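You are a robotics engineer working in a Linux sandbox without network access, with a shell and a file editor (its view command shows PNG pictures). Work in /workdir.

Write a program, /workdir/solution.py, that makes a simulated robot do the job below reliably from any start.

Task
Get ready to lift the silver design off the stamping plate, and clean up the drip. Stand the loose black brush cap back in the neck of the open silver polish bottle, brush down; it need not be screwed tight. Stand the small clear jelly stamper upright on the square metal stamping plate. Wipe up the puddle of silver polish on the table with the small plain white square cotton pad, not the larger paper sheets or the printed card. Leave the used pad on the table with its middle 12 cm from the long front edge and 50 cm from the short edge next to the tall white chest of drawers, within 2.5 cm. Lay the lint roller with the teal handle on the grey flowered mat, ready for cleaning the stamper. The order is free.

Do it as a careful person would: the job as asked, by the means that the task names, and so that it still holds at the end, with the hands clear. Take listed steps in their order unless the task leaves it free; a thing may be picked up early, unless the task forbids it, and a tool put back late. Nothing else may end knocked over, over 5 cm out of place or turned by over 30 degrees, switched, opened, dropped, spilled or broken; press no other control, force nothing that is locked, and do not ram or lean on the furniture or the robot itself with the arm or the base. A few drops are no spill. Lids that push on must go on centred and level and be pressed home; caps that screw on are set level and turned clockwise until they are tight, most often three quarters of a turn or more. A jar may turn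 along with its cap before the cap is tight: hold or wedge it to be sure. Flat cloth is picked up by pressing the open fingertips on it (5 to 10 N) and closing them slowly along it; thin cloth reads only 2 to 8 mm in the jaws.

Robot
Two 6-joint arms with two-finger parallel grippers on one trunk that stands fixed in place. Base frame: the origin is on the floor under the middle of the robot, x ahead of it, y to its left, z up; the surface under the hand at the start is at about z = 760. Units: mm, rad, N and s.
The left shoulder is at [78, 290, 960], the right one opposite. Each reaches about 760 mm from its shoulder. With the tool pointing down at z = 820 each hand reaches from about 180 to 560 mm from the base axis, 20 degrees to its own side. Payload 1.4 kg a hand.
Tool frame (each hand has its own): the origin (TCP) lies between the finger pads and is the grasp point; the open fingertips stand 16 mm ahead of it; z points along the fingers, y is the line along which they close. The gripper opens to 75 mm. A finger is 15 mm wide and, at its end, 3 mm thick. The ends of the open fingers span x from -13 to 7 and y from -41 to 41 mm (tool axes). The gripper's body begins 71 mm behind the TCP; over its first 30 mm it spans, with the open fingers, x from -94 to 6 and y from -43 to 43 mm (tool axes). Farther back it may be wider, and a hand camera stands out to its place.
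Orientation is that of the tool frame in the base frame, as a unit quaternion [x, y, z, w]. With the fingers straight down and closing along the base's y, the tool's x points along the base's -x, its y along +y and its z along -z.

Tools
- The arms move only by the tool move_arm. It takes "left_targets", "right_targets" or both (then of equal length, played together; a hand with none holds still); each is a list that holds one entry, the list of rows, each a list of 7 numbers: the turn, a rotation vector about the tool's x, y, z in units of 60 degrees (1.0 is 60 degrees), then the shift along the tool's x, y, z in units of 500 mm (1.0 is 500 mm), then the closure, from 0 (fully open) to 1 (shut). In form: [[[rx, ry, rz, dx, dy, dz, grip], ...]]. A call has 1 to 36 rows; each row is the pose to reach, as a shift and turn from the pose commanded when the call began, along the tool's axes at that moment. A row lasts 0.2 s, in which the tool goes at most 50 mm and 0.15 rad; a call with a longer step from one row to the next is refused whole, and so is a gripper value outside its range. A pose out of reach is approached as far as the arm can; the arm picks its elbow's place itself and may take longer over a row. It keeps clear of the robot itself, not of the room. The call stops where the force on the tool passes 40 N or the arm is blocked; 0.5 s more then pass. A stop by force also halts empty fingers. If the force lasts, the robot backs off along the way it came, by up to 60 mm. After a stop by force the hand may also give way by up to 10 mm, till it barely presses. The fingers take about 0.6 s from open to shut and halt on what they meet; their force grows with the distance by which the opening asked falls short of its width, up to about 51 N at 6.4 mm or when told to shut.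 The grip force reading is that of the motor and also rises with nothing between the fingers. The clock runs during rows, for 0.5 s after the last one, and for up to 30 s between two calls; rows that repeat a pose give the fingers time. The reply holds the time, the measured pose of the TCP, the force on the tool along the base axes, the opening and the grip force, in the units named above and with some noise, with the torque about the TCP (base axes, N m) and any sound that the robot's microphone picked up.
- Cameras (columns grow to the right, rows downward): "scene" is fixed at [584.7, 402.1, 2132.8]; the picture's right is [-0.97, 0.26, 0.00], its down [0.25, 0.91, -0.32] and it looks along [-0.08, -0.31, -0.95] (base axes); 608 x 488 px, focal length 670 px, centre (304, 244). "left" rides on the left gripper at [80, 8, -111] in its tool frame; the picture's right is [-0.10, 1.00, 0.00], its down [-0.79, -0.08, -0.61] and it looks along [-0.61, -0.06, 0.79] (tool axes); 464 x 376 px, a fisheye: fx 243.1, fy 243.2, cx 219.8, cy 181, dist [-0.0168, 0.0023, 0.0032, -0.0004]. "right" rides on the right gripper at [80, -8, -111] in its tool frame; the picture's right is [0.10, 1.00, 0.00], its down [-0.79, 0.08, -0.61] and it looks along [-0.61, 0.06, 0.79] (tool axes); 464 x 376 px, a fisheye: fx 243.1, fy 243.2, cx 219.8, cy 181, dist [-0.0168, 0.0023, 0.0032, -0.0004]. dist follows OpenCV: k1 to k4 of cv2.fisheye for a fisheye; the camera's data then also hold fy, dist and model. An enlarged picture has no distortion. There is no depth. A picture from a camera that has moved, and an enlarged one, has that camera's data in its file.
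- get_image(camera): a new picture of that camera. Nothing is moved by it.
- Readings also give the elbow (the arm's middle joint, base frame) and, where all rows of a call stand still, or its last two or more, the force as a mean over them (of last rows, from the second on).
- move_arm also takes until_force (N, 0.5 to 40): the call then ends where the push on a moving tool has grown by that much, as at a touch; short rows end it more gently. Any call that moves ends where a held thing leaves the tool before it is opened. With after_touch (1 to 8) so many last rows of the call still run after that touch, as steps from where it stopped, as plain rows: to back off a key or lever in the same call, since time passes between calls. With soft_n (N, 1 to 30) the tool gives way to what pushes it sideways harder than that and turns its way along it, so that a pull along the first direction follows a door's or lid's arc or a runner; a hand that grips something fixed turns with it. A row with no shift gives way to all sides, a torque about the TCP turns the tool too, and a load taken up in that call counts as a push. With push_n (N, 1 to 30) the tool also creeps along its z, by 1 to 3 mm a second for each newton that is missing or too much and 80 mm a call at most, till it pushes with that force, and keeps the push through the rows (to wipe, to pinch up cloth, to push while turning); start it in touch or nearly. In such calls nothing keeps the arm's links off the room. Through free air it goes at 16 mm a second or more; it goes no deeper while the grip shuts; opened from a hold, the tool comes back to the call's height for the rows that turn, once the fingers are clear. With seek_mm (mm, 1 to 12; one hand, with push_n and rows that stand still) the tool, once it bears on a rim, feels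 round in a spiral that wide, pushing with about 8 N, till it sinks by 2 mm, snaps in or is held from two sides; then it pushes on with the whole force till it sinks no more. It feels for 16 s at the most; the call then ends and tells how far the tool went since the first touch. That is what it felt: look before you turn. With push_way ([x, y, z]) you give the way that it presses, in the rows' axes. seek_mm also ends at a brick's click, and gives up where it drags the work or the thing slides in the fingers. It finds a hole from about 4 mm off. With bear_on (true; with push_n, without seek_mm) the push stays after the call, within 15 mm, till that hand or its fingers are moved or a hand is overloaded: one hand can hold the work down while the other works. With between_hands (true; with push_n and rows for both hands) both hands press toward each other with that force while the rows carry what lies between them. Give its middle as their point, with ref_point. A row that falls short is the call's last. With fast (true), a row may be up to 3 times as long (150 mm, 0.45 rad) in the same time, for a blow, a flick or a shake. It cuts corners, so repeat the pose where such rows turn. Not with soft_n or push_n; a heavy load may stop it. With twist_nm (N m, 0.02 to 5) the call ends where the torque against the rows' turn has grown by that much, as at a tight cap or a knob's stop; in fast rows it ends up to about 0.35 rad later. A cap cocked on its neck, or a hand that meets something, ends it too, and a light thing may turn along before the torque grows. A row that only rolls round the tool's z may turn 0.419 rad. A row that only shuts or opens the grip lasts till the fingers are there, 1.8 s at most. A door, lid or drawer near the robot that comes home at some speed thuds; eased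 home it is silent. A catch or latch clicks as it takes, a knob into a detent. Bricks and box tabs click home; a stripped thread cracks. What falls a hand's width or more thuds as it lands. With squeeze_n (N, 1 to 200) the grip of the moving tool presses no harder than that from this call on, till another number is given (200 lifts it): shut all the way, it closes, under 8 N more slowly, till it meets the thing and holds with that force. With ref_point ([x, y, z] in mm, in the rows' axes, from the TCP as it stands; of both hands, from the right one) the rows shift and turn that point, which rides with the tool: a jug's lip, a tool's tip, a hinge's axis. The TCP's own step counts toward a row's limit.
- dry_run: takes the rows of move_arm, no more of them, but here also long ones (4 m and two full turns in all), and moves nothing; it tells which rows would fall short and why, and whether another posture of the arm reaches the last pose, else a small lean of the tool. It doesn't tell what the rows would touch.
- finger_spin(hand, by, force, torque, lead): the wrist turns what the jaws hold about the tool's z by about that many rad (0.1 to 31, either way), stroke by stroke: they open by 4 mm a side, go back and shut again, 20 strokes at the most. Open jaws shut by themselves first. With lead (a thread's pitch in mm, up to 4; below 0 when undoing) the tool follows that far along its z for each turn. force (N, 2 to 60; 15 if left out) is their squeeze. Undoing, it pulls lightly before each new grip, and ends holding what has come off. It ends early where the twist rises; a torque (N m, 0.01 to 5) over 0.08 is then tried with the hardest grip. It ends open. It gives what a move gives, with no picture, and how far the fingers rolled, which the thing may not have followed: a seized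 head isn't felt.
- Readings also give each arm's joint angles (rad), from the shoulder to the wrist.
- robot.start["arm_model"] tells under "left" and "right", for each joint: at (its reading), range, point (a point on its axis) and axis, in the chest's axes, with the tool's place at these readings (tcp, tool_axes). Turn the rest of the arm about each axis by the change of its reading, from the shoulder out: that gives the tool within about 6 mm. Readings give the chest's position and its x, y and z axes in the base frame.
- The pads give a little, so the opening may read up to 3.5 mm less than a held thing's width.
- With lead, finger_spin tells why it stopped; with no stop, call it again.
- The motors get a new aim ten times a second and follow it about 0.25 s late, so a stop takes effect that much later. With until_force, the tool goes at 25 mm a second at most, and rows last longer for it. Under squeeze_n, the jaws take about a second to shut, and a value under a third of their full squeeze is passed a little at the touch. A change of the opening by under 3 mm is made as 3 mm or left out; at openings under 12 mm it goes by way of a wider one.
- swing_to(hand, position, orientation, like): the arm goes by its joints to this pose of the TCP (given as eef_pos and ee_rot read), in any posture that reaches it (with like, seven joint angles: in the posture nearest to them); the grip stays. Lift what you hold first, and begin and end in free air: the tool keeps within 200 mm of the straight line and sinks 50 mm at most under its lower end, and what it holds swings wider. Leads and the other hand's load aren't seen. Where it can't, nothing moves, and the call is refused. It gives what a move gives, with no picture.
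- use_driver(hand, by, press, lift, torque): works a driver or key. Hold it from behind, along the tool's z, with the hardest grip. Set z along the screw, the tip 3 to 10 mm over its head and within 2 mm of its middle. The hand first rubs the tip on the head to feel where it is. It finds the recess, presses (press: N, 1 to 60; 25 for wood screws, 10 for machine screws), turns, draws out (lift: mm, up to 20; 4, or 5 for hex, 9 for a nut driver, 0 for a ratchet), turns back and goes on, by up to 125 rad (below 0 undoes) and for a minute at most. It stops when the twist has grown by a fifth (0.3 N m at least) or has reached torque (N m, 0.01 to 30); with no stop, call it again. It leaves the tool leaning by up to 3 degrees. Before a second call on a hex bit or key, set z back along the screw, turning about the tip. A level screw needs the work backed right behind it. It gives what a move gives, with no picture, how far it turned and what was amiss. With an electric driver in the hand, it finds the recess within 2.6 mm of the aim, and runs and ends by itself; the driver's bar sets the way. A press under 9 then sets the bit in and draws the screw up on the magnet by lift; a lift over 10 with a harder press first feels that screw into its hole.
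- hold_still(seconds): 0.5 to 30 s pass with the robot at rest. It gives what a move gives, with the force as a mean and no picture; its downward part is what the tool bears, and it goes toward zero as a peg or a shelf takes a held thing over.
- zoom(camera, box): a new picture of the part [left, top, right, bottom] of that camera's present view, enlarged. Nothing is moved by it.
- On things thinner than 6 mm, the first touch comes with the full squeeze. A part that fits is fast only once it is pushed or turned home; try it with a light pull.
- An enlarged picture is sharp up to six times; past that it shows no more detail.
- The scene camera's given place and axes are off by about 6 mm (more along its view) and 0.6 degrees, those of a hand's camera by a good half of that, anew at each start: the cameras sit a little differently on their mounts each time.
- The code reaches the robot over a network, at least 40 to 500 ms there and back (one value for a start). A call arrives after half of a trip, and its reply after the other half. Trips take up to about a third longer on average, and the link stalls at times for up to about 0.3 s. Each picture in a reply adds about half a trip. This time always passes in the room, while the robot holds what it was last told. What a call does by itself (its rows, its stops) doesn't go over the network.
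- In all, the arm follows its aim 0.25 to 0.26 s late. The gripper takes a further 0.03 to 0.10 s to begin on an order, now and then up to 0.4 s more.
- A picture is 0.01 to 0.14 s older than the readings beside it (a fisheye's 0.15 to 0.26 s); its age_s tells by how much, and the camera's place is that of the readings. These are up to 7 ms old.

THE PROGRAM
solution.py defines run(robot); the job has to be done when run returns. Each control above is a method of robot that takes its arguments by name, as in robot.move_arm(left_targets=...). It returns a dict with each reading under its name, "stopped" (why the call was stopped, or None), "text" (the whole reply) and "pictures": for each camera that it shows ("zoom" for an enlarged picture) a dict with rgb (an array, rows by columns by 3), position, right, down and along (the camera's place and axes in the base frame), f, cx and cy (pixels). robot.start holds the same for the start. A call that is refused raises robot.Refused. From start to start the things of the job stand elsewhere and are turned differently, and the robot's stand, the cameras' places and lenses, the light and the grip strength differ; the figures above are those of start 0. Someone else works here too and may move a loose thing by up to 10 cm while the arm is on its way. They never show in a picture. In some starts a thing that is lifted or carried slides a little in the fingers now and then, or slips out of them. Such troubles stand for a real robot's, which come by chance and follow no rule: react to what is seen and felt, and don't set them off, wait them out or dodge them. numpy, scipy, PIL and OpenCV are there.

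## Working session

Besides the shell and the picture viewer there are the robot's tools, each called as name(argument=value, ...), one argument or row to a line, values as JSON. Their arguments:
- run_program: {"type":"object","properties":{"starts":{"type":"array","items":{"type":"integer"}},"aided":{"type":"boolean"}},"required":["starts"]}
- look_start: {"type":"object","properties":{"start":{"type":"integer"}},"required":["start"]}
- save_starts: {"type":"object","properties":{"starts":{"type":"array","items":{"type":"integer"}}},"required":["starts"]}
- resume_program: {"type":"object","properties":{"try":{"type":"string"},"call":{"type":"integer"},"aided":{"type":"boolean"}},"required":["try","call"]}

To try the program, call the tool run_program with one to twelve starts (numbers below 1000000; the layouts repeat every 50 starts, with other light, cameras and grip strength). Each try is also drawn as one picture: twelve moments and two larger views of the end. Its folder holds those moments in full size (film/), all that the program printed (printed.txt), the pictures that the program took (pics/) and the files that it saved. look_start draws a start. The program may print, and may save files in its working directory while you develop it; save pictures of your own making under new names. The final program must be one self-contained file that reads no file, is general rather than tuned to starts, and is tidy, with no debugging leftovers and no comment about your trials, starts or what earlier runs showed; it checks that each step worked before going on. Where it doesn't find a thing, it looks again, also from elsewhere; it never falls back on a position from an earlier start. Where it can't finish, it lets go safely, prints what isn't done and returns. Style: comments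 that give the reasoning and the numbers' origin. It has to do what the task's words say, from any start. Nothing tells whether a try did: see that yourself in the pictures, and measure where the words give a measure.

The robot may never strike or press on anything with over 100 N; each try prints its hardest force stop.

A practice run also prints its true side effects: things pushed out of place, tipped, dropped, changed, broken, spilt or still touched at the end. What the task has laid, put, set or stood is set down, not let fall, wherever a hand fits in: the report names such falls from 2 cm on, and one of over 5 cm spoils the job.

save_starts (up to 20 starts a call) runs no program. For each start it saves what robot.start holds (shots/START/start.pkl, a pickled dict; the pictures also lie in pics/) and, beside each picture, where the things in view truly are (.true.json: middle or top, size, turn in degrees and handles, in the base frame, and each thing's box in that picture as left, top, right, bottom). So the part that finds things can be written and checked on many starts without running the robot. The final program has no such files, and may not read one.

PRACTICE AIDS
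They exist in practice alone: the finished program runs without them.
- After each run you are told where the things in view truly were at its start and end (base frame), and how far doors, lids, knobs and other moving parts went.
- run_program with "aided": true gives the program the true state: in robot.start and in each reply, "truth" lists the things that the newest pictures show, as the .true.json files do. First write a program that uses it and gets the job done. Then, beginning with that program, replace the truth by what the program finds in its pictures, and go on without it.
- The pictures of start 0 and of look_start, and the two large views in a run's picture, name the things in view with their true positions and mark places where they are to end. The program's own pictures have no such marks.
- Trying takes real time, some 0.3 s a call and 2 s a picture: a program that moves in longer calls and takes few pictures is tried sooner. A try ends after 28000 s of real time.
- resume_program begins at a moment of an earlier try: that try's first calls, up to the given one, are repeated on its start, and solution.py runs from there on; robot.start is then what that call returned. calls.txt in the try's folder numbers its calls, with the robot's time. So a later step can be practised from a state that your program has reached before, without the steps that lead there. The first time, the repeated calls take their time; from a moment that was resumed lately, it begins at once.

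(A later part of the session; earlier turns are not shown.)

run_program(
  starts=[100,103,107,111,114,119,122,126,131,135],
)

```text
start 100: the program ran to its end; ended at 608 s after 474 calls; force stops 0; side effects: none; picture: runs/067_start100/film.png
truly, at the start (base frame, mm): polish brush cap middle [641.0, 35.0, 770.0], turned 32.0 degrees; silver stamping polish middle [564.0, 45.0, 785.0], turned -66.0 degrees; jelly stamper middle [654.0, 183.0, 784.0], turned -109.0 degrees; penguin stamping plate middle [639.0, 62.0, 762.0], turned 126.0 degrees; cotton pad middle [400.0, -100.0, 761.0], its own corners [[369.0, -77.0, 761.0], [377.0, -131.0, 761.0], [431.0, -123.0, 761.0], [423.0, -69.0, 761.0]], 100% lying open; table front strip top [355.0, 50.0, 760.0], turned -90.0 degrees; lint roller middle [380.0, 295.0, 783.0], turned -150.0 degrees; flowered work mat middle [648.0, 50.0, 761.0], turned -90.0 degrees; sticky roll middle [336.0, 270.0, 783.0], turned to -0.0 degrees (shut 0.0, open 360.0); polish brush cap middle [555.0, -205.0, 798.0], turned -115.0 degrees; blue stamping polish middle [555.0, -205.0, 783.0], turned -115.0 degrees; polish brush cap middle [565.0, -265.0, 798.0], turned -101.0 degrees; practice nail on the grey stand middle [533.0, 165.0, 778.0], turned -78.0 degrees; practice nail on the white stand middle [540.0, 220.0, 778.0], turned -95.0 degrees; white stamping polish middle [565.0, -265.0, 783.0], turned -101.0 degrees; polish brush cap middle [625.0, -210.0, 798.0], turned -87.0 degrees
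truly, at the end (base frame, mm): polish brush cap middle [564.0, 45.0, 804.0], turned 38.0 degrees; silver stamping polish middle [564.0, 45.0, 785.0], turned -66.0 degrees; jelly stamper middle [639.0, 64.0, 785.0], turned -116.0 degrees; penguin stamping plate middle [638.0, 64.0, 762.0], turned 124.0 degrees; cotton pad middle [354.0, -204.0, 761.0], its own corners [[324.0, -179.0, 761.0], [330.0, -234.0, 761.0], [384.0, -229.0, 761.0], [379.0, -174.0, 761.0]], 100% lying open; table front strip top [355.0, 50.0, 760.0], turned -90.0 degrees; lint roller middle [611.0, 152.0, 784.0], turned 46.0 degrees; flowered work mat middle [647.0, 50.0, 761.0], turned -90.0 degrees
truly, parts that move: sticky roll turns from 0 (shut) to 360 (open) degrees: -0 at the start, -0 to 1 on the way, -0 at the end; jelly stamper head slides from 0 (shut) to 4 (open) mm: -0 at the start, -0 to -0 on the way, -0 at the end
All steps are done.

start 103: the program ran to its end; ended at 740 s after 511 calls; force stops 0; side effects: none; picture: runs/067_start103/film.png
truly, at the start (base frame, mm): polish brush cap middle [641.0, 85.0, 770.0], turned 32.0 degrees; silver stamping polish middle [569.0, 130.0, 785.0], turned 146.0 degrees; jelly stamper middle [620.0, 202.0, 784.0], turned 95.0 degrees; penguin stamping plate middle [639.0, 112.0, 762.0], turned 126.0 degrees; cotton pad middle [400.0, -50.0, 761.0], its own corners [[369.0, -27.0, 761.0], [377.0, -81.0, 761.0], [431.0, -73.0, 761.0], [423.0, -19.0, 761.0]], 100% lying open; table front strip top [355.0, 100.0, 760.0], turned -90.0 degrees; lint roller middle [293.0, 361.0, 783.0], turned -61.0 degrees; flowered work mat middle [648.0, 100.0, 761.0], turned -90.0 degrees; sticky roll middle [317.0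, 316.0, 783.0], turned to -0.0 degrees (shut 0.0, open 360.0); practice nail on the grey stand middle [533.0, 215.0, 778.0], turned -78.0 degrees; practice nail on the white stand middle [540.0, 270.0, 778.0], turned -95.0 degrees; polish brush cap middle [555.0, -155.0, 798.0], turned -115.0 degrees; blue stamping polish middle [555.0, -155.0, 783.0], turned -115.0 degrees; jelly stamper head middle [620.0, 202.0, 813.0], slid to -0.0 (shut 0.0, open 4.0); polish brush cap middle [565.0, -215.0, 798.0], turned -101.0 degrees; practice nail on the pink stand middle [550.0, 355.0, 777.0], turned -86.0 degrees
truly, at the end (base frame, mm): polish brush cap middle [569.0, 130.0, 804.0], turned 49.0 degrees; silver stamping polish middle [569.0, 130.0, 785.0], turned 146.0 degrees; jelly stamper middle [639.0, 110.0, 785.0], turned 102.0 degrees; penguin stamping plate middle [640.0, 112.0, 762.0], turned 127.0 degrees; cotton pad middle [349.0, -157.0, 761.0], its own corners [[319.0, -135.0, 761.0], [328.0, -189.0, 761.0], [380.0, -180.0, 761.0], [372.0, -127.0, 761.0]], 100% lying open; table front strip top [355.0, 100.0, 760.0], turned -90.0 degrees; lint roller middle [664.0, 220.0, 784.0], turned 23.0 degrees; flowered work mat middle [648.0, 100.0, 761.0], turned -90.0 degrees
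truly, parts that move: sticky roll turns from 0 (shut) to 360 (open) degrees: -0 at the start, -1 to 1.8 on the way, 0.7 at the end; jelly stamper head slides from 0 (shut) to 4 (open) mm: -0 at the start, -0 to -0 on the way, -0 at the end
Could not stand the stamper on the plate this time: the stamper is not where it was
All steps are done.

start 107: the program ran to its end; ended at 724 s after 479 calls; force stops 0; side effects: none; picture: runs/067_start107/film.png
truly, at the start (base frame, mm): polish brush cap middle [641.0, 35.0, 770.0], turned 32.0 degrees; silver stamping polish middle [580.0, -128.0, 785.0], turned -116.0 degrees; jelly stamper middle [654.0, 167.0, 784.0], turned 163.0 degrees; penguin stamping plate middle [639.0, 62.0, 762.0], turned 126.0 degrees; cotton pad middle [400.0, -100.0, 761.0], its own corners [[369.0, -77.0, 761.0], [377.0, -131.0, 761.0], [431.0, -123.0, 761.0], [423.0, -69.0, 761.0]], 100% lying open; table front strip top [355.0, 50.0, 760.0], turned -90.0 degrees; lint roller middle [296.0, 218.0, 783.0], turned 125.0 degrees; flowered work mat middle [648.0, 50.0, 761.0], turned -90.0 degrees; sticky roll middle [267.0, 260.0, 783.0], turned to -0.0 degrees (shut 0.0, open 360.0); practice nail on the grey stand middle [533.0, 165.0, 778.0], turned -78.0 degrees; practice nail on the white stand middle [540.0, 220.0, 778.0], turned -95.0 degrees; practice nail on the pink stand middle [550.0, 305.0, 777.0], turned -86.0 degrees; polish brush cap middle [555.0, -205.0, 798.0], turned -115.0 degrees; practice nail on the black stand middle [600.0, 225.0, 778.0], turned -104.0 degrees; blue stamping polish middle [555.0, -205.0, 783.0], turned -115.0 degrees; practice nail on the yellow stand middle [555.0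, 365.0, 777.0], turned -68.0 degrees
truly, at the end (base frame, mm): polish brush cap middle [580.0, -129.0, 804.0], turned -58.0 degrees; silver stamping polish middle [580.0, -129.0, 785.0], turned -116.0 degrees; jelly stamper middle [636.0, 64.0, 785.0], turned 126.0 degrees; penguin stamping plate middle [639.0, 62.0, 762.0], turned 127.0 degrees; cotton pad middle [348.0, -201.0, 761.0], its own corners [[319.0, -175.0, 761.0], [322.0, -230.0, 761.0], [377.0, -226.0, 761.0], [373.0, -171.0, 761.0]], 100% lying open; table front strip top [355.0, 50.0, 760.0], turned -90.0 degrees; lint roller middle [614.0, 134.0, 784.0], turned 45.0 degrees; flowered work mat middle [648.0, 50.0, 761.0], turned -90.0 degrees
truly, parts that move: sticky roll turns from 0 (shut) to 360 (open) degrees: -0 at the start, -1.2 to 1.1 on the way, -1 at the end; jelly stamper head slides from 0 (shut) to 4 (open) mm: -0 at the start, -0 to -0 on the way, -0 at the end; dispenser lid turns from 0 (shut) to 125 (open) degrees: 0 at the start, 0 to 0 on the way, 0 at the end
All steps are done.

start 111: the program ran to its end; ended at 642 s after 479 calls; force stops 0; side effects: none; picture: runs/067_start111/film.png
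truly, at the start (base frame, mm): polish brush cap middle [591.0, 86.0, 770.0], turned 32.0 degrees; silver stamping polish middle [473.0, 1.0, 785.0], turned -4.0 degrees; jelly stamper middle [687.0, 254.0, 784.0], turned 119.0 degrees; penguin stamping plate middle [589.0, 112.0, 762.0], turned 127.0 degrees; cotton pad middle [350.0, -50.0, 761.0], its own corners [[319.0, -27.0, 761.0], [327.0, -81.0, 761.0], [381.0, -73.0, 761.0], [373.0, -19.0, 761.0]], 100% lying open; table front strip top [305.0, 100.0, 760.0], turned -90.0 degrees; lint roller middle [273.0, 499.0, 783.0], turned -155.0 degrees; flowered work mat middle [598.0, 100.0, 761.0], turned -90.0 degrees; practice nail on the grey stand middle [483.0, 215.0, 778.0], turned -78.0 degrees; practice nail on the white stand middle [490.0, 270.0, 778.0], turned -95.0 degrees; polish brush cap middle [505.0, -155.0, 798.0], turned -115.0 degrees; blue stamping polish middle [505.0, -155.0, 783.0], turned -115.0 degrees; polish brush cap middle [515.0, -215.0, 798.0], turned -101.0 degrees; practice nail on the pink stand middle [500.0, 355.0, 777.0], turned -86.0 degrees; practice nail on the black stand middle [550.0, 275.0, 778.0], turned -104.0 degrees; polish brush cap middle [575.0, -160.0, 798.0], turned -87.0 degrees
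truly, at the end (base frame, mm): polish brush cap middle [474.0, 0.0, 804.0], turned -110.0 degrees; silver stamping polish middle [474.0, 0.0, 785.0], turned -8.0 degrees; jelly stamper middle [593.0, 111.0, 785.0], turned 106.0 degrees; penguin stamping plate middle [589.0, 112.0, 762.0], turned 127.0 degrees; cotton pad middle [307.0, -149.0, 761.0], its own corners [[276.0, -126.0, 761.0], [285.0, -180.0, 761.0], [339.0, -172.0, 761.0], [330.0, -118.0, 761.0]], 100% lying open; table front strip top [305.0, 100.0, 760.0], turned -90.0 degrees; lint roller middle [563.0, 188.0, 784.0], turned 45.0 degrees; flowered work mat middle [598.0, 100.0, 761.0], turned -90.0 degrees; practice nail on the yellow stand middle [505.0, 415.0, 777.0], turned -68.0 degrees
truly, parts that move: sticky roll turns from 0 (shut) to 360 (open) degrees: -0 at the start, -0 to 7.5 on the way, 3.8 at the end; jelly stamper head slides from 0 (shut) to 4 (open) mm: -0 at the start, -0 to -0 on the way, -0 at the end; dryer fan turns from 0 (shut) to 360 (open) degrees: 0 at the start, 0 to 0 on the way, 0 at the end; dryer power key slides from 0 (shut) to 2 (open) mm: -0 at the start, -0 to -0 on the way, -0 at the end
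Could not stand the stamper on the plate this time: the stamper is not where it was
All steps are done.

start 114: the program ran to its end; ended at 617 s after 482 calls; force stops 0; side effects: none; picture: runs/067_start114/film.png
truly, at the start (base frame, mm): polish brush cap middle [641.0, -15.0, 770.0], turned 32.0 degrees; silver stamping polish middle [528.0, -65.0, 785.0], turned 148.0 degrees; jelly stamper middle [741.0, 185.0, 784.0], turned -142.0 degrees; penguin stamping plate middle [639.0, 12.0, 762.0], turned 126.0 degrees; cotton pad middle [400.0, -150.0, 761.0], its own corners [[369.0, -127.0, 761.0], [377.0, -181.0, 761.0], [431.0, -173.0, 761.0], [423.0, -119.0, 761.0]], 100% lying open; table front strip top [355.0, 0.0, 760.0], turned -90.0 degrees; lint roller middle [367.0, 227.0, 783.0], turned 35.0 degrees; flowered work mat middle [648.0, 0.0, 761.0], turned -90.0 degrees; sticky roll middle [409.0, 256.0, 783.0], turned to -0.0 degrees (shut 0.0, open 360.0); practice nail on the grey stand middle [533.0, 115.0, 778.0], turned -78.0 degrees; practice nail on the white stand middle [540.0, 170.0, 778.0], turned -95.0 degrees; polish brush cap middle [555.0, -255.0, 798.0], turned -115.0 degrees; practice nail on the pink stand middle [550.0, 255.0, 777.0], turned -86.0 degrees; blue stamping polish middle [555.0, -255.0, 783.0], turned -115.0 degrees; polish brush cap middle [565.0, -315.0, 798.0], turned -101.0 degrees; practice nail on the yellow stand middle [555.0, 315.0, 777.0], turned -68.0 degrees
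truly, at the end (base frame, mm): polish brush cap middle [528.0, -65.0, 804.0], turned -31.0 degrees; silver stamping polish middle [528.0, -65.0, 785.0], turned 151.0 degrees; jelly stamper middle [639.0, 11.0, 785.0], turned -150.0 degrees; penguin stamping plate middle [639.0, 12.0, 762.0], turned 126.0 degrees; cotton pad middle [346.0, -249.0, 761.0], its own corners [[315.0, -225.0, 761.0], [322.0, -280.0, 761.0], [376.0, -273.0, 761.0], [369.0, -218.0, 761.0]], 100% lying open; table front strip top [355.0, 0.0, 760.0], turned -90.0 degrees; lint roller middle [622.0, 93.0, 784.0], turned 45.0 degrees; flowered work mat middle [648.0, 0.0, 761.0], turned -90.0 degrees
truly, parts that move: sticky roll turns from 0 (shut) to 360 (open) degrees: -0 at the start, -4.6 to -0 on the way, -1.3 at the end; jelly stamper head slides from 0 (shut) to 4 (open) mm: -0 at the start, -0 to -0 on the way, -0 at the end; dryer power key slides from 0 (shut) to 2 (open) mm: -0 at the start, -0 to -0 on the way, -0 at the end
All steps are done.

start 119: the program ran to its end; ended at 539 s after 378 calls; force stops 0; side effects: none; picture: runs/067_start119/film.png
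truly, at the start (base frame, mm): polish brush cap middle [591.0, -15.0, 770.0], turned 32.0 degrees; silver stamping polish middle [531.0, -102.0, 785.0], turned 47.0 degrees; jelly stamper middle [539.0, 105.0, 784.0], turned -112.0 degrees; penguin stamping plate middle [589.0, 12.0, 762.0], turned 126.0 degrees; cotton pad middle [350.0, -150.0, 761.0], its own corners [[319.0, -127.0, 761.0], [327.0, -181.0, 761.0], [381.0, -173.0, 761.0], [373.0, -119.0, 761.0]], 100% lying open; table front strip top [305.0, 0.0, 760.0], turned -90.0 degrees; lint roller middle [331.0, 259.0, 783.0], turned 119.0 degrees; flowered work mat middle [598.0, 0.0, 761.0], turned -90.0 degrees; sticky roll middle [306.0, 304.0, 783.0], turned to -0.0 degrees (shut 0.0, open 360.0); practice nail on the grey stand middle [483.0, 115.0, 778.0], turned -78.0 degrees; polish brush cap middle [505.0, -255.0, 798.0], turned -115.0 degrees; practice nail on the white stand middle [490.0, 170.0, 778.0], turned -95.0 degrees; jelly stamper head middle [539.0, 105.0, 813.0], slid to -0.0 (shut 0.0, open 4.0); blue stamping polish middle [505.0, -255.0, 783.0], turned -115.0 degrees; practice nail on the pink stand middle [500.0, 255.0, 777.0], turned -86.0 degrees; polish brush cap middle [515.0, -315.0, 798.0], turned -101.0 degrees
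truly, at the end (base frame, mm): polish brush cap middle [530.0, -101.0, 804.0], turned -48.0 degrees; silver stamping polish middle [530.0, -101.0, 785.0], turned 47.0 degrees; jelly stamper middle [589.0, 14.0, 785.0], turned -127.0 degrees; penguin stamping plate middle [588.0, 14.0, 762.0], turned 126.0 degrees; cotton pad middle [303.0, -252.0, 761.0], its own corners [[271.0, -231.0, 761.0], [281.0, -284.0, 761.0], [335.0, -274.0, 761.0], [325.0, -221.0, 761.0]], 100% lying open; table front strip top [305.0, 0.0, 760.0], turned -90.0 degrees; lint roller middle [562.0, 87.0, 784.0], turned 45.0 degrees; flowered work mat middle [597.0, 2.0, 761.0], turned -90.0 degrees; polish brush cap middle [520.0, -380.0, 798.0], turned -59.0 degrees
truly, parts that move: sticky roll turns from 0 (shut) to 360 (open) degrees: -0 at the start, -4.7 to 2 on the way, 1.7 at the end; jelly stamper head slides from 0 (shut) to 4 (open) mm: -0 at the start, -0 to -0 on the way, -0 at the end
All steps are done.

start 122: the program ran to its end; ended at 694 s after 401 calls; force stops 0; side effects: none; picture: runs/067_start122/film.png
truly, at the start (base frame, mm): polish brush cap middle [591.0, 85.0, 770.0], turned 32.0 degrees; silver stamping polish middle [485.0, 152.0, 785.0], turned 31.0 degrees; jelly stamper middle [655.0, 254.0, 784.0], turned -150.0 degrees; penguin stamping plate middle [589.0, 112.0, 762.0], turned 126.0 degrees; cotton pad middle [350.0, -50.0, 761.0], its own corners [[319.0, -27.0, 761.0], [327.0, -81.0, 761.0], [381.0, -73.0, 761.0], [373.0, -19.0, 761.0]], 100% lying open; table front strip top [305.0, 100.0, 760.0], turned -90.0 degrees; lint roller middle [362.0, 355.0, 783.0], turned -33.0 degrees; flowered work mat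 middle [598.0, 100.0, 761.0], turned -90.0 degrees; sticky roll middle [405.0, 327.0, 783.0], turned to -0.0 degrees (shut 0.0, open 360.0); practice nail on the grey stand middle [483.0, 215.0, 778.0], turned -78.0 degrees; practice nail on the white stand middle [490.0, 270.0, 778.0], turned -95.0 degrees; polish brush cap middle [505.0, -155.0, 798.0], turned -115.0 degrees; practice nail on the pink stand middle [500.0, 355.0, 777.0], turned -86.0 degrees; practice nail on the black stand middle [550.0, 275.0, 778.0], turned -104.0 degrees; blue stamping polish middle [505.0, -155.0, 783.0], turned -115.0 degrees; polish brush cap middle [515.0, -215.0, 798.0], turned -101.0 degrees
truly, at the end (base frame, mm): polish brush cap middle [485.0, 151.0, 804.0], turned 66.0 degrees; silver stamping polish middle [485.0, 151.0, 785.0], turned 32.0 degrees; jelly stamper middle [589.0, 112.0, 785.0], turned 170.0 degrees; penguin stamping plate middle [590.0, 112.0, 762.0], turned 127.0 degrees; cotton pad middle [308.0, -151.0, 761.0], its own corners [[276.0, -128.0, 761.0], [285.0, -182.0, 761.0], [339.0, -173.0, 761.0], [330.0, -120.0, 761.0]], 100% lying open; table front strip top [305.0, 100.0, 760.0], turned -90.0 degrees; lint roller middle [613.0, 218.0, 784.0], turned 23.0 degrees; flowered work mat middle [598.0, 100.0, 761.0], turned -90.0 degrees; practice nail on the yellow stand middle [505.0, 415.0, 777.0], turned -68.0 degrees
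truly, parts that move: sticky roll turns from 0 (shut) to 360 (open) degrees: -0 at the start, -0.9 to 4.6 on the way, -0.4 at the end; jelly stamper head slides from 0 (shut) to 4 (open) mm: -0 at the start, -0 to -0 on the way, -0 at the end; dryer fan turns from 0 (shut) to 360 (open) degrees: 0 at the start, 0 to 0 on the way, 0 at the end
All steps are done.

start 126: the program ran to its end; ended at 687 s after 463 calls; force stops 0; side effects: none; picture: runs/067_start126/film.png
truly, at the start (base frame, mm): polish brush cap middle [641.0, 35.0, 770.0], turned 32.0 degrees; silver stamping polish middle [590.0, -94.0, 785.0], turned -56.0 degrees; jelly stamper middle [714.0, 201.0, 784.0], turned 151.0 degrees; penguin stamping plate middle [639.0, 62.0, 762.0], turned 126.0 degrees; cotton pad middle [400.0, -100.0, 761.0], its own corners [[369.0, -77.0, 761.0], [377.0, -131.0, 761.0], [431.0, -123.0, 761.0], [423.0, -69.0, 761.0]], 100% lying open; table front strip top [355.0, 50.0, 760.0], turned -90.0 degrees; lint roller middle [382.0, 189.0, 783.0], turned -149.0 degrees; flowered work mat middle [648.0, 50.0, 761.0], turned -90.0 degrees; sticky roll middle [338.0, 163.0, 783.0], turned to -0.0 degrees (shut 0.0, open 360.0); polish brush cap middle [555.0, -205.0, 798.0], turned -115.0 degrees; blue stamping polish middle [555.0, -205.0, 783.0], turned -115.0 degrees; polish brush cap middle [565.0, -265.0, 798.0], turned -101.0 degrees; practice nail on the grey stand middle [533.0, 165.0, 778.0], turned -78.0 degrees; practice nail on the white stand middle [540.0, 220.0, 778.0], turned -95.0 degrees; white stamping polish middle [565.0, -265.0, 783.0], turned -101.0 degrees; polish brush cap middle [625.0, -210.0, 798.0], turned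 -87.0 degrees
truly, at the end (base frame, mm): polish brush cap middle [586.0, -97.0, 804.0], turned -50.0 degrees; silver stamping polish middle [586.0, -97.0, 785.0], turned -55.0 degrees; jelly stamper middle [638.0, 61.0, 785.0], turned 142.0 degrees; penguin stamping plate middle [636.0, 61.0, 762.0], turned 127.0 degrees; cotton pad middle [347.0, -200.0, 761.0], its own corners [[320.0, -173.0, 761.0], [320.0, -228.0, 761.0], [375.0, -228.0, 761.0], [375.0, -173.0, 761.0]], 100% lying open; table front strip top [355.0, 50.0, 760.0], turned -90.0 degrees; lint roller middle [562.0, 39.0, 784.0], turned -97.0 degrees; flowered work mat middle [644.0, 50.0, 761.0], turned -90.0 degrees
truly, parts that move: sticky roll turns from 0 (shut) to 360 (open) degrees: -0 at the start, -0.1 to 1.4 on the way, 0.4 at the end; jelly stamper head slides from 0 (shut) to 4 (open) mm: -0 at the start, -0 to -0 on the way, -0 at the end; dispenser lid turns from 0 (shut) to 125 (open) degrees: 0 at the start, 0 to 0 on the way, 0 at the end
Could not stand the stamper on the plate this time: the stamper is not where it was
All steps are done.

start 131: the program ran to its end; ended at 873 s after 508 calls; force stops 0; side effects: none; picture: runs/067_start131/film.png
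truly, at the start (base frame, mm): polish brush cap middle [591.0, 35.0, 770.0], turned 32.0 degrees; silver stamping polish middle [521.0, -11.0, 785.0], turned -39.0 degrees; jelly stamper middle [559.0, 144.0, 784.0], turned -140.0 degrees; penguin stamping plate middle [589.0, 62.0, 762.0], turned 126.0 degrees; cotton pad middle [350.0, -100.0, 761.0], its own corners [[319.0, -77.0, 761.0], [327.0, -131.0, 761.0], [381.0, -123.0, 761.0], [373.0, -69.0, 761.0]], 100% lying open; table front strip top [305.0, 50.0, 760.0], turned -90.0 degrees; lint roller middle [360.0, 316.0, 783.0], turned -28.0 degrees; flowered work mat middle [598.0, 50.0, 761.0], turned -90.0 degrees; sticky roll middle [405.0, 292.0, 783.0], turned to -0.0 degrees (shut 0.0, open 360.0); practice nail on the grey stand middle [483.0, 165.0, 778.0], turned -78.0 degrees; practice nail on the white stand middle [490.0, 220.0, 778.0], turned -95.0 degrees; jelly stamper head middle [559.0, 144.0, 813.0], slid to -0.0 (shut 0.0, open 4.0); polish brush cap middle [505.0, -205.0, 798.0], turned -115.0 degrees; practice nail on the pink stand middle [500.0, 305.0, 777.0], turned -86.0 degrees; practice nail on the black stand middle [550.0, 225.0, 778.0], turned -104.0 degrees; blue stamping polish middle [505.0, -205.0, 783.0], turned -115.0 degrees
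truly, at the end (base frame, mm): polish brush cap middle [519.0, -10.0, 804.0], turned 86.0 degrees; silver stamping polish middle [519.0, -10.0, 785.0], turned -42.0 degrees; jelly stamper middle [591.0, 63.0, 785.0], turned -140.0 degrees; penguin stamping plate middle [590.0, 64.0, 762.0], turned 127.0 degrees; cotton pad middle [300.0, -203.0, 761.0], its own corners [[272.0, -178.0, 761.0], [275.0, -232.0, 761.0], [328.0, -229.0, 761.0], [325.0, -174.0, 761.0]], 100% lying open; table front strip top [305.0, 50.0, 760.0], turned -90.0 degrees; lint roller middle [588.0, 154.0, 784.0], turned 30.0 degrees; flowered work mat middle [597.0, 53.0, 761.0], turned -90.0 degrees
truly, parts that move: sticky roll turns from 0 (shut) to 360 (open) degrees: -0 at the start, -0.3 to 3.9 on the way, 0.5 at the end; jelly stamper head slides from 0 (shut) to 4 (open) mm: -0 at the start, -0 to -0 on the way, -0 at the end
All steps are done.

start 135: the program ran to its end; ended at 869 s after 468 calls; force stops 0; side effects: none; picture: runs/067_start135/film.png
truly, at the start (base frame, mm): polish brush cap middle [641.0, -15.0, 770.0], turned 32.0 degrees; silver stamping polish middle [601.0, -115.0, 785.0], turned 60.0 degrees; jelly stamper middle [667.0, 75.0, 784.0], turned 106.0 degrees; penguin stamping plate middle [639.0, 12.0, 762.0], turned 126.0 degrees; cotton pad middle [400.0, -150.0, 761.0], its own corners [[369.0, -127.0, 761.0], [377.0, -181.0, 761.0], [431.0, -173.0, 761.0], [423.0, -119.0, 761.0]], 100% lying open; table front strip top [355.0, 0.0, 760.0], turned -90.0 degrees; lint roller middle [401.0, 227.0, 783.0], turned -96.0 degrees; flowered work mat middle [648.0, 0.0, 761.0], turned -90.0 degrees; sticky roll middle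 [396.0, 176.0, 783.0], turned to -0.0 degrees (shut 0.0, open 360.0); practice nail on the grey stand middle [533.0, 115.0, 778.0], turned -78.0 degrees; practice nail on the white stand middle [540.0, 170.0, 778.0], turned -95.0 degrees; polish brush cap middle [555.0, -255.0, 798.0], turned -115.0 degrees; practice nail on the pink stand middle [550.0, 255.0, 777.0], turned -86.0 degrees; practice nail on the black stand middle [600.0, 175.0, 778.0], turned -104.0 degrees; blue stamping polish middle [555.0, -255.0, 783.0], turned -115.0 degrees; polish brush cap middle [565.0, -315.0, 798.0], turned -101.0 degrees
truly, at the end (base frame, mm): polish brush cap middle [600.0, -113.0, 804.0], turned -36.0 degrees; silver stamping polish middle [600.0, -113.0, 785.0], turned 61.0 degrees; jelly stamper middle [638.0, 13.0, 785.0], turned 84.0 degrees; penguin stamping plate middle [639.0, 12.0, 762.0], turned 126.0 degrees; cotton pad middle [354.0, -252.0, 761.0], its own corners [[324.0, -227.0, 761.0], [329.0, -281.0, 761.0], [383.0, -277.0, 761.0], [378.0, -222.0, 761.0]], 100% lying open; table front strip top [355.0, 0.0, 760.0], turned -90.0 degrees; lint roller middle [613.0, 86.0, 784.0], turned 45.0 degrees; flowered work mat middle [648.0, 1.0, 761.0], turned -90.0 degrees
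truly, parts that move: sticky roll turns from 0 (shut) to 360 (open) degrees: -0 at the start, -6.8 to -0 on the way, -4.5 at the end; jelly stamper head slides from 0 (shut) to 4 (open) mm: -0 at the start, -0 to -0 on the way, -0 at the end; dispenser lid turns from 0 (shut) to 125 (open) degrees: 0 at the start, 0 to 0 on the way, 0 at the end
All steps are done.
```

```bash
cd /workdir && cat t112.py; ls runs/067_start100 runs/067_start100/film; ls runs/067_start100/pics | tail -8; cat runs/067_start100/pics/$(ls runs/067_start100/pics | grep json | tail -1)
```

```text
"pictures of a plain run, by their numbers"
import sys,glob,cv2,numpy as np
from PIL import Image
run=sys.argv[1];ims=[]
for n in sys.argv[2].split(','):
    f=glob.glob(f'runs/{run}/pics/{int(n):03d}_*.png')[0]
    im=cv2.resize(np.array(Image.open(f).convert('RGB')),(400,324),interpolation=cv2.INTER_AREA)
    cv2.putText(im,f.split('/')[-1][:-4],(2,12),0,.45,(255,0,0));ims.append(im)
while len(ims)%3: ims.append(0*ims[0])
Image.fromarray(np.vstack([np.hstack(ims[i:i+3]) for i in range(0,len(ims),3)])).save('v/b.png')
runs/067_start100:
calls.txt
film
film.png
pics
printed.txt
solution.py

runs/067_start100/film:
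00_0s.png
01_15s.png
02_59s.png
03_86s.png
04_119s.png
05_168s.png
06_209s.png
07_293s.png
08_360s.png
09_429s.png
10_588s.png
11_608s.png
511_zoom.json
511_zoom.png
512_zoom.json
512_zoom.png
513_zoom.json
513_zoom.png
514_zoom.json
514_zoom.png
{"position": [586.9, -85.4, 1812.4], "right": [0.7058, 0.7084, 0.0], "down": [0.7005, -0.698, -0.1488], "along": [-0.1054, 0.105, -0.9889], "f": 1181.9, "cx": -28.0, "cy": -22.5, "age_s": 0.021}
```

```bash
cd /workdir && cat > t121.py <<'E'
"first and last survey of plain runs, as plans of the table before the mat"
import sys,glob,json,cv2,numpy as np,solution_067 as M
from PIL import Image
def load(f):
    d=json.load(open(f));d['rgb']=np.array(Image.open(f[:-5]+'.png').convert('RGB'));return d
def one(run):
    fs=sorted(glob.glob(f'runs/{run}/pics/*.json'),key=lambda f:int(f.split('/')[-1].split('_')[0]))
    eye=json.load(open([f for f in fs if 'scene' in f][0]))['position']
    groups=[[]]
    for f in fs:
        d=json.load(open(f))
        if np.allclose(d['position'],eye,atol=1):
            if 'scene' in f and groups[-1]: groups.append([])
            if 'zoom' in f: groups[-1].append(f)
    groups=[g for g in groups if len(g)>11]
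    out=[]
    for g in (groups[0],groups[-1]):
        V=[M.View(load(f)) for f in g]
        if not out: c,yaw=M.find_mat(M.View(load([f for f in fs if 'scene' in f][-1])),np.array([600,0,761.]),84)
        P=M.grid(c+M.turn(2,yaw)@[-130,-20,0],(240,290),1.5,yaw)
        im=M.mosaic(V,P).astype(np.uint8);cv2.putText(im,run[9:],(2,12),0,.45,(255,0,0));out.append(im)
    return np.hstack(out)
ims=[one(r) for r in sys.argv[1:]]
while len(ims)%2: ims.append(0*ims[0])
Image.fromarray(np.vstack([np.hstack(ims[i:i+2]) for i in range(0,len(ims),2)])).save('v/b.png')
E
python t121.py $(ls runs | grep ^067)
```

```text
Traceback (most recent call last):
  File "/workdir/t121.py", line 23, in <module>
    ims=[one(r) for r in sys.argv[1:]]
         ~~~^^^
  File "/workdir/t121.py", line 17, in one
    for g in (groups[0],groups[-1]):
              ~~~~~~^^^
IndexError: list index out of range
```

View /workdir/v/b.png

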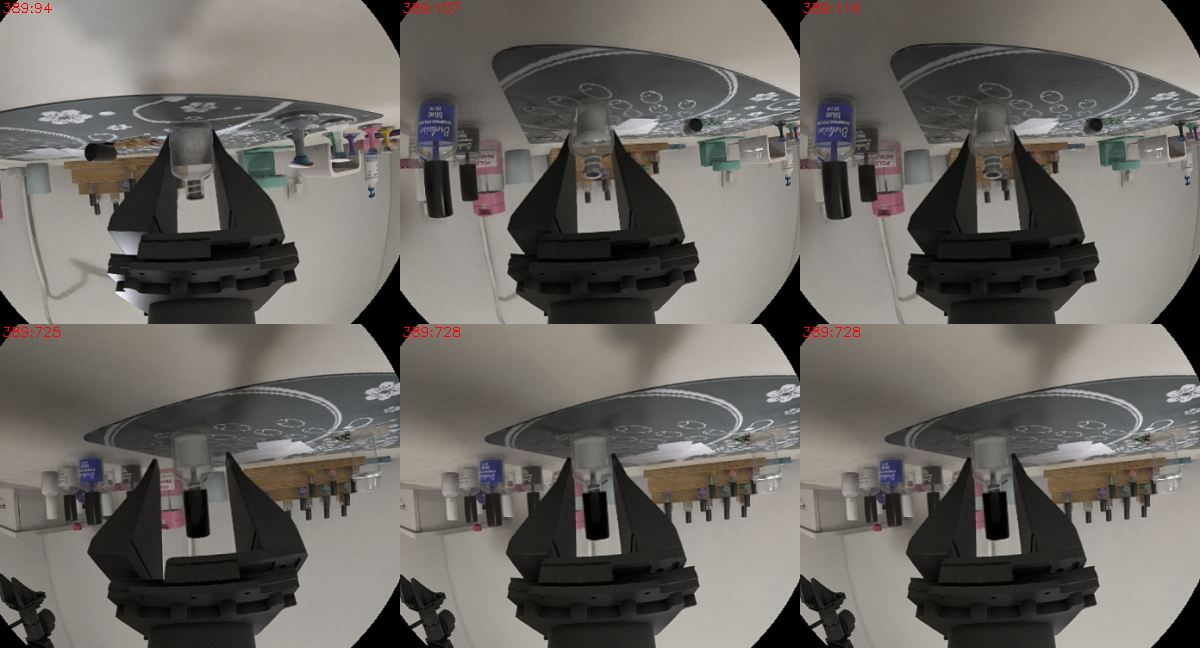

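```bash
cd /workdir && python - <<'E'
import glob,json
fs=sorted(glob.glob('runs/067_start100/pics/*.json'),key=lambda f:int(f.split('/')[-1].split('_')[0]))
print(len(fs))
for f in fs[:6]+fs[-24:]:
    d=json.load(open(f));print(f.split('/')[-1],d['position'],d['f'])
E
```

```text
274
000_left.json [214.3, 163.6, 1139.8] 243.1
000_scene.json [586.9, -85.4, 1812.4] 564.9
000_right.json [226.5, -137.8, 1110.6] 243.1
002_zoom.json [228.3, -429.9, 1115.7] 652.1
005_zoom.json [228.8, 432.1, 1115.1] 656.6
006_scene.json [586.9, -85.4, 1812.4] 564.9
486_right.json [296.2, -154.2, 908.4] 243.1
487_right.json [296.2, -154.2, 908.5] 243.1
493_scene.json [586.9, -85.4, 1812.4] 564.9
494_zoom.json [586.9, -85.4, 1812.4] 2612.9
495_zoom.json [586.9, -85.4, 1812.4] 2612.9
496_zoom.json [586.9, -85.4, 1812.4] 2612.9
497_zoom.json [586.9, -85.4, 1812.4] 2612.9
498_zoom.json [586.9, -85.4, 1812.4] 2612.9
499_zoom.json [586.9, -85.4, 1812.4] 2612.9
500_zoom.json [586.9, -85.4, 1812.4] 2612.9
501_zoom.json [586.9, -85.4, 1812.4] 2612.9
502_zoom.json [586.9, -85.4, 1812.4] 2612.9
503_zoom.json [586.9, -85.4, 1812.4] 2612.9
504_zoom.json [586.9, -85.4, 1812.4] 2612.9
505_zoom.json [586.9, -85.4, 1812.4] 2612.9
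506_zoom.json [586.9, -85.4, 1812.4] 1181.9
507_zoom.json [586.9, -85.4, 1812.4] 1181.9
508_zoom.json [586.9, -85.4, 1812.4] 1181.9
509_zoom.json [586.9, -85.4, 1812.4] 1181.9
510_zoom.json [586.9, -85.4, 1812.4] 1181.9
511_zoom.json [586.9, -85.4, 1812.4] 1181.9
512_zoom.json [586.9, -85.4, 1812.4] 1181.9
513_zoom.json [586.9, -85.4, 1812.4] 1181.9
514_zoom.json [586.9, -85.4, 1812.4] 1181.9
```

```bash
cd /workdir && python - <<'E'
s=open('t121.py').read()
s=s.replace("""eye=json.load(open([f for f in fs if 'scene' in f][0]))['position']""","""eye=json.load(open([f for f in fs if f.endswith('_scene.json')][0]))['position']""")
s=s.replace("if 'scene' in f and groups[-1]","if f.endswith('_scene.json') and groups[-1]").replace("if 'zoom' in f:","if f.endswith('_zoom.json'):")
s=s.replace("groups=[g for g in groups if len(g)>11]","groups=[g for g in groups if len({json.load(open(f))['f'] for f in g})>1]")
open('t121.py','w').write(s)
E
python t121.py $(ls runs | grep ^067) && echo ok
```

```text
ok
```

View /workdir/v/b.png

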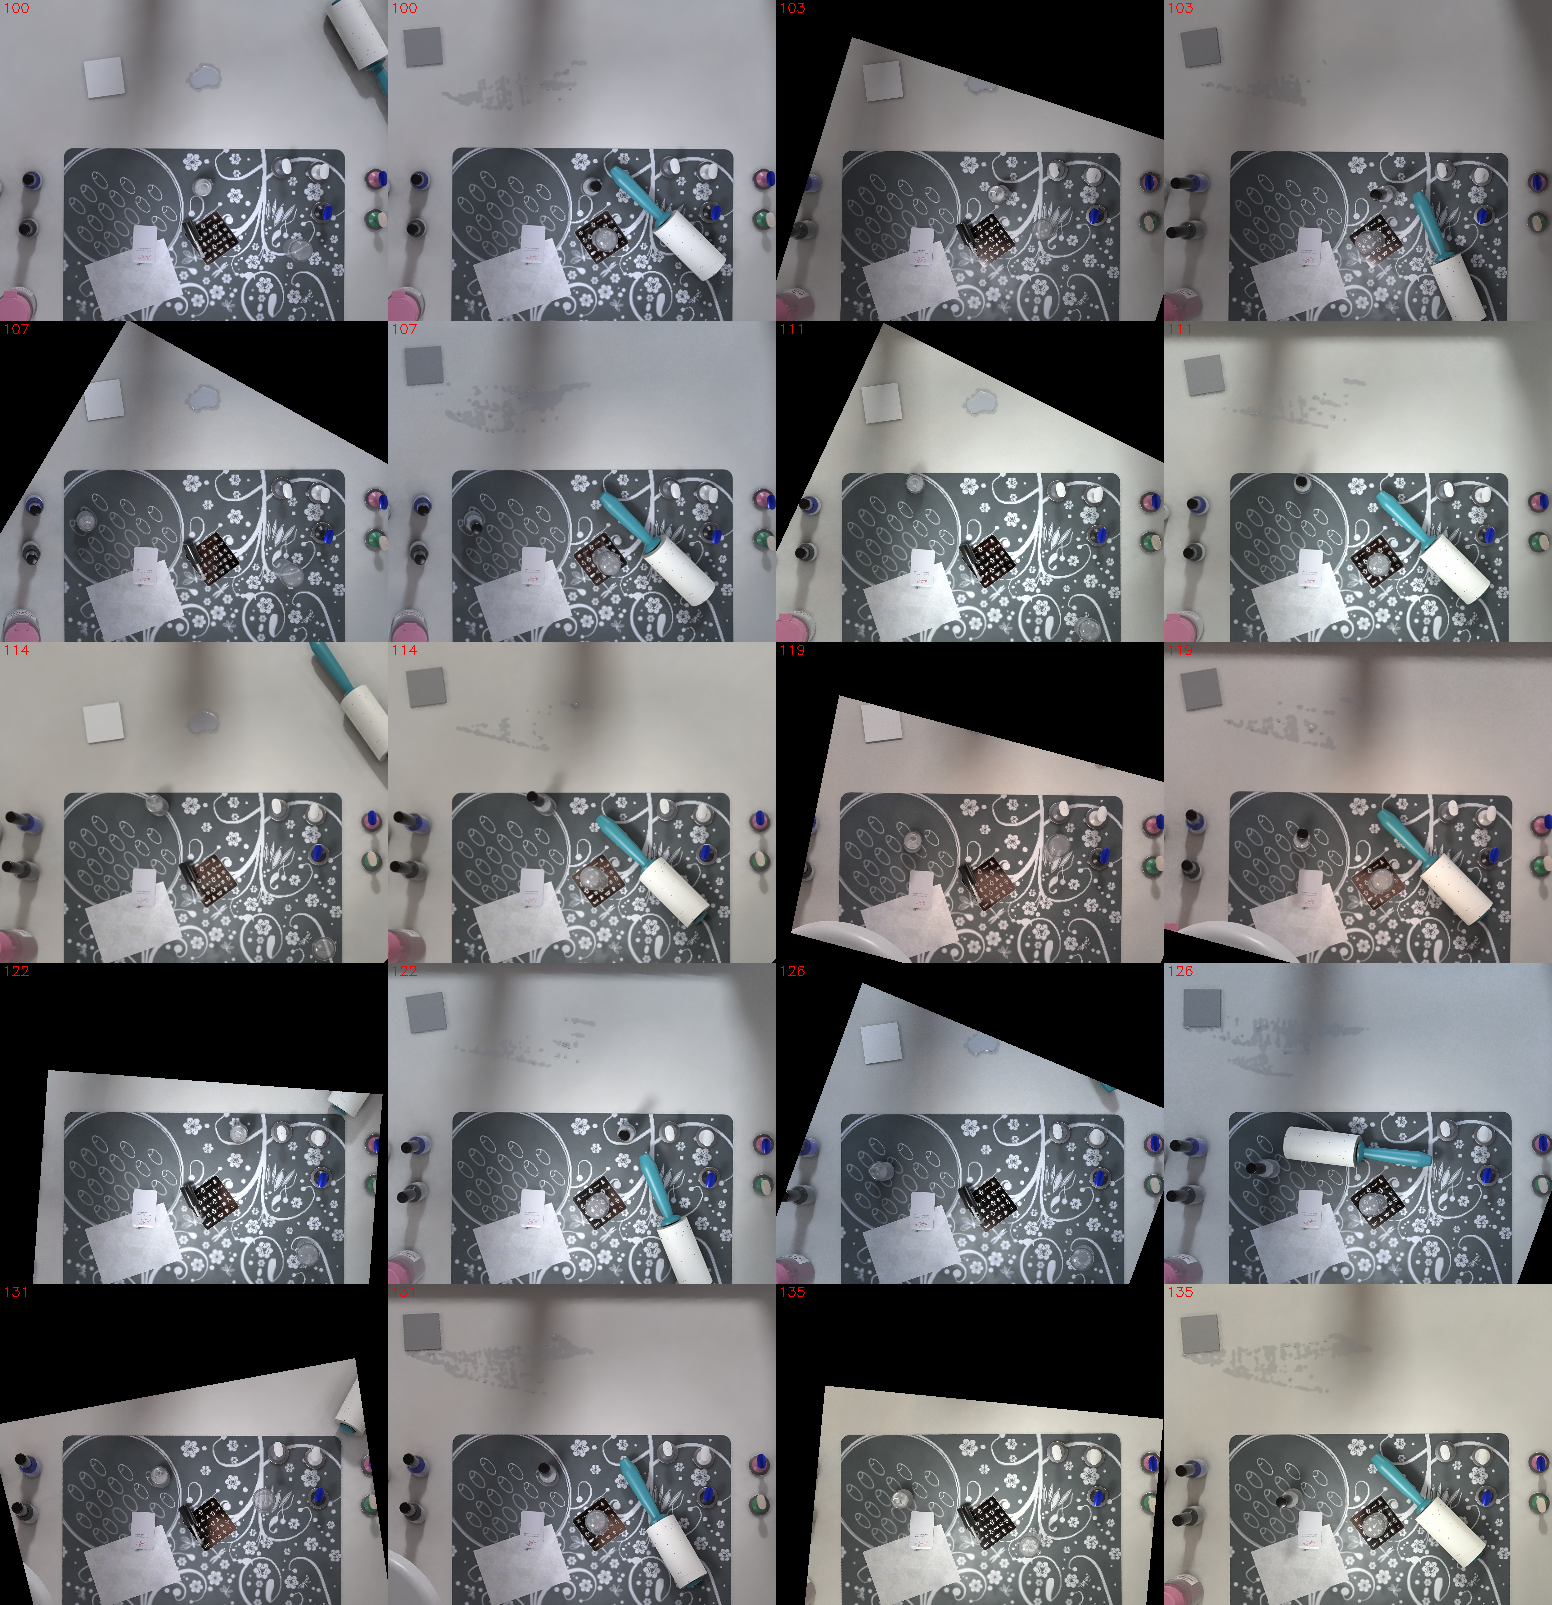

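```bash
cd /workdir; for f in $(ls exp*.py | sort -V); do echo "== $f $(wc -l <$f) $(grep -c -i 'pad' $f): $(head -1 $f | cut -c1-150)"; done; grep -l -i "puddle\|wipe\|soak" t*.py | sort -V | while read f; do echo "$f: $(head -1 $f | cut -c1-130)"; done; ls runs | cut -c1-3 | uniq -c | awk '{printf "%s:%s ",$2,$1}'
```

```text
== exp1.py 93 0: import sys; sys.path.insert(0,'/workdir')
== exp2.py 28 3: from exp1 import *
== exp3.py 25 1: from exp1 import *
== exp4.py 30 3: from exp1 import *
== exp5.py 51 3: import os,devrun,dev;from devrun import M,log,ST
== exp6.py 44 4: from exp5 import *
== exp7.py 20 0: import os,devrun,dev,pickle;from devrun import M,log,ST
== exp8.py 18 0: import os,devrun,dev,pickle;from devrun import M,log,ST
== exp9.py 40 3: from exp5 import *
== exp10.py 16 0: from exp5 import *
== exp11.py 29 2: from exp5 import *
== exp12.py 50 3: from exp5 import *
== exp13.py 37 3: from exp5 import *
== exp14.py 36 3: from exp5 import *
== exp15.py 33 3: from exp5 import *
== exp16.py 33 3: from exp5 import *
== exp17.py 17 0: import devrun,dev,numpy as np
== exp18.py 12 0: import devrun,dev,numpy as np
t18.py: from data import *
t62.py: from t18 import *
t91.py: "the wiped place in the last survey of runs"
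t103.py: "wide plans of each survey in which the pad moved, with the puddles found"
t104.py: "areas of bluish patches before and after the first wipe"
t109.py: import dev,numpy as np,cv2
t113.py: "first and last wide zooms of plain runs, resampled over the puddle's area"
003:1 004:1 005:1 006:6 007:1 008:1 009:1 010:2 011:1 012:2 013:1 014:1 015:2 016:2 017:2 018:2 019:2 020:2 021:2 022:2 023:2 024:1 025:1 026:12 027:2 028:6 029:6 030:4 031:3 032:3 033:8 034:2 035:1 036:1 037:3 038:1 039:10 040:4 041:4 042:12 043:12 044:6 045:6 046:2 047:8 048:10 049:8 050:6 051:8 052:9 053:8 054:10 055:10 056:10 057:2 058:6 059:1 061:6 062:7 063:10 064:4 065:7 066:3 067:10 
```

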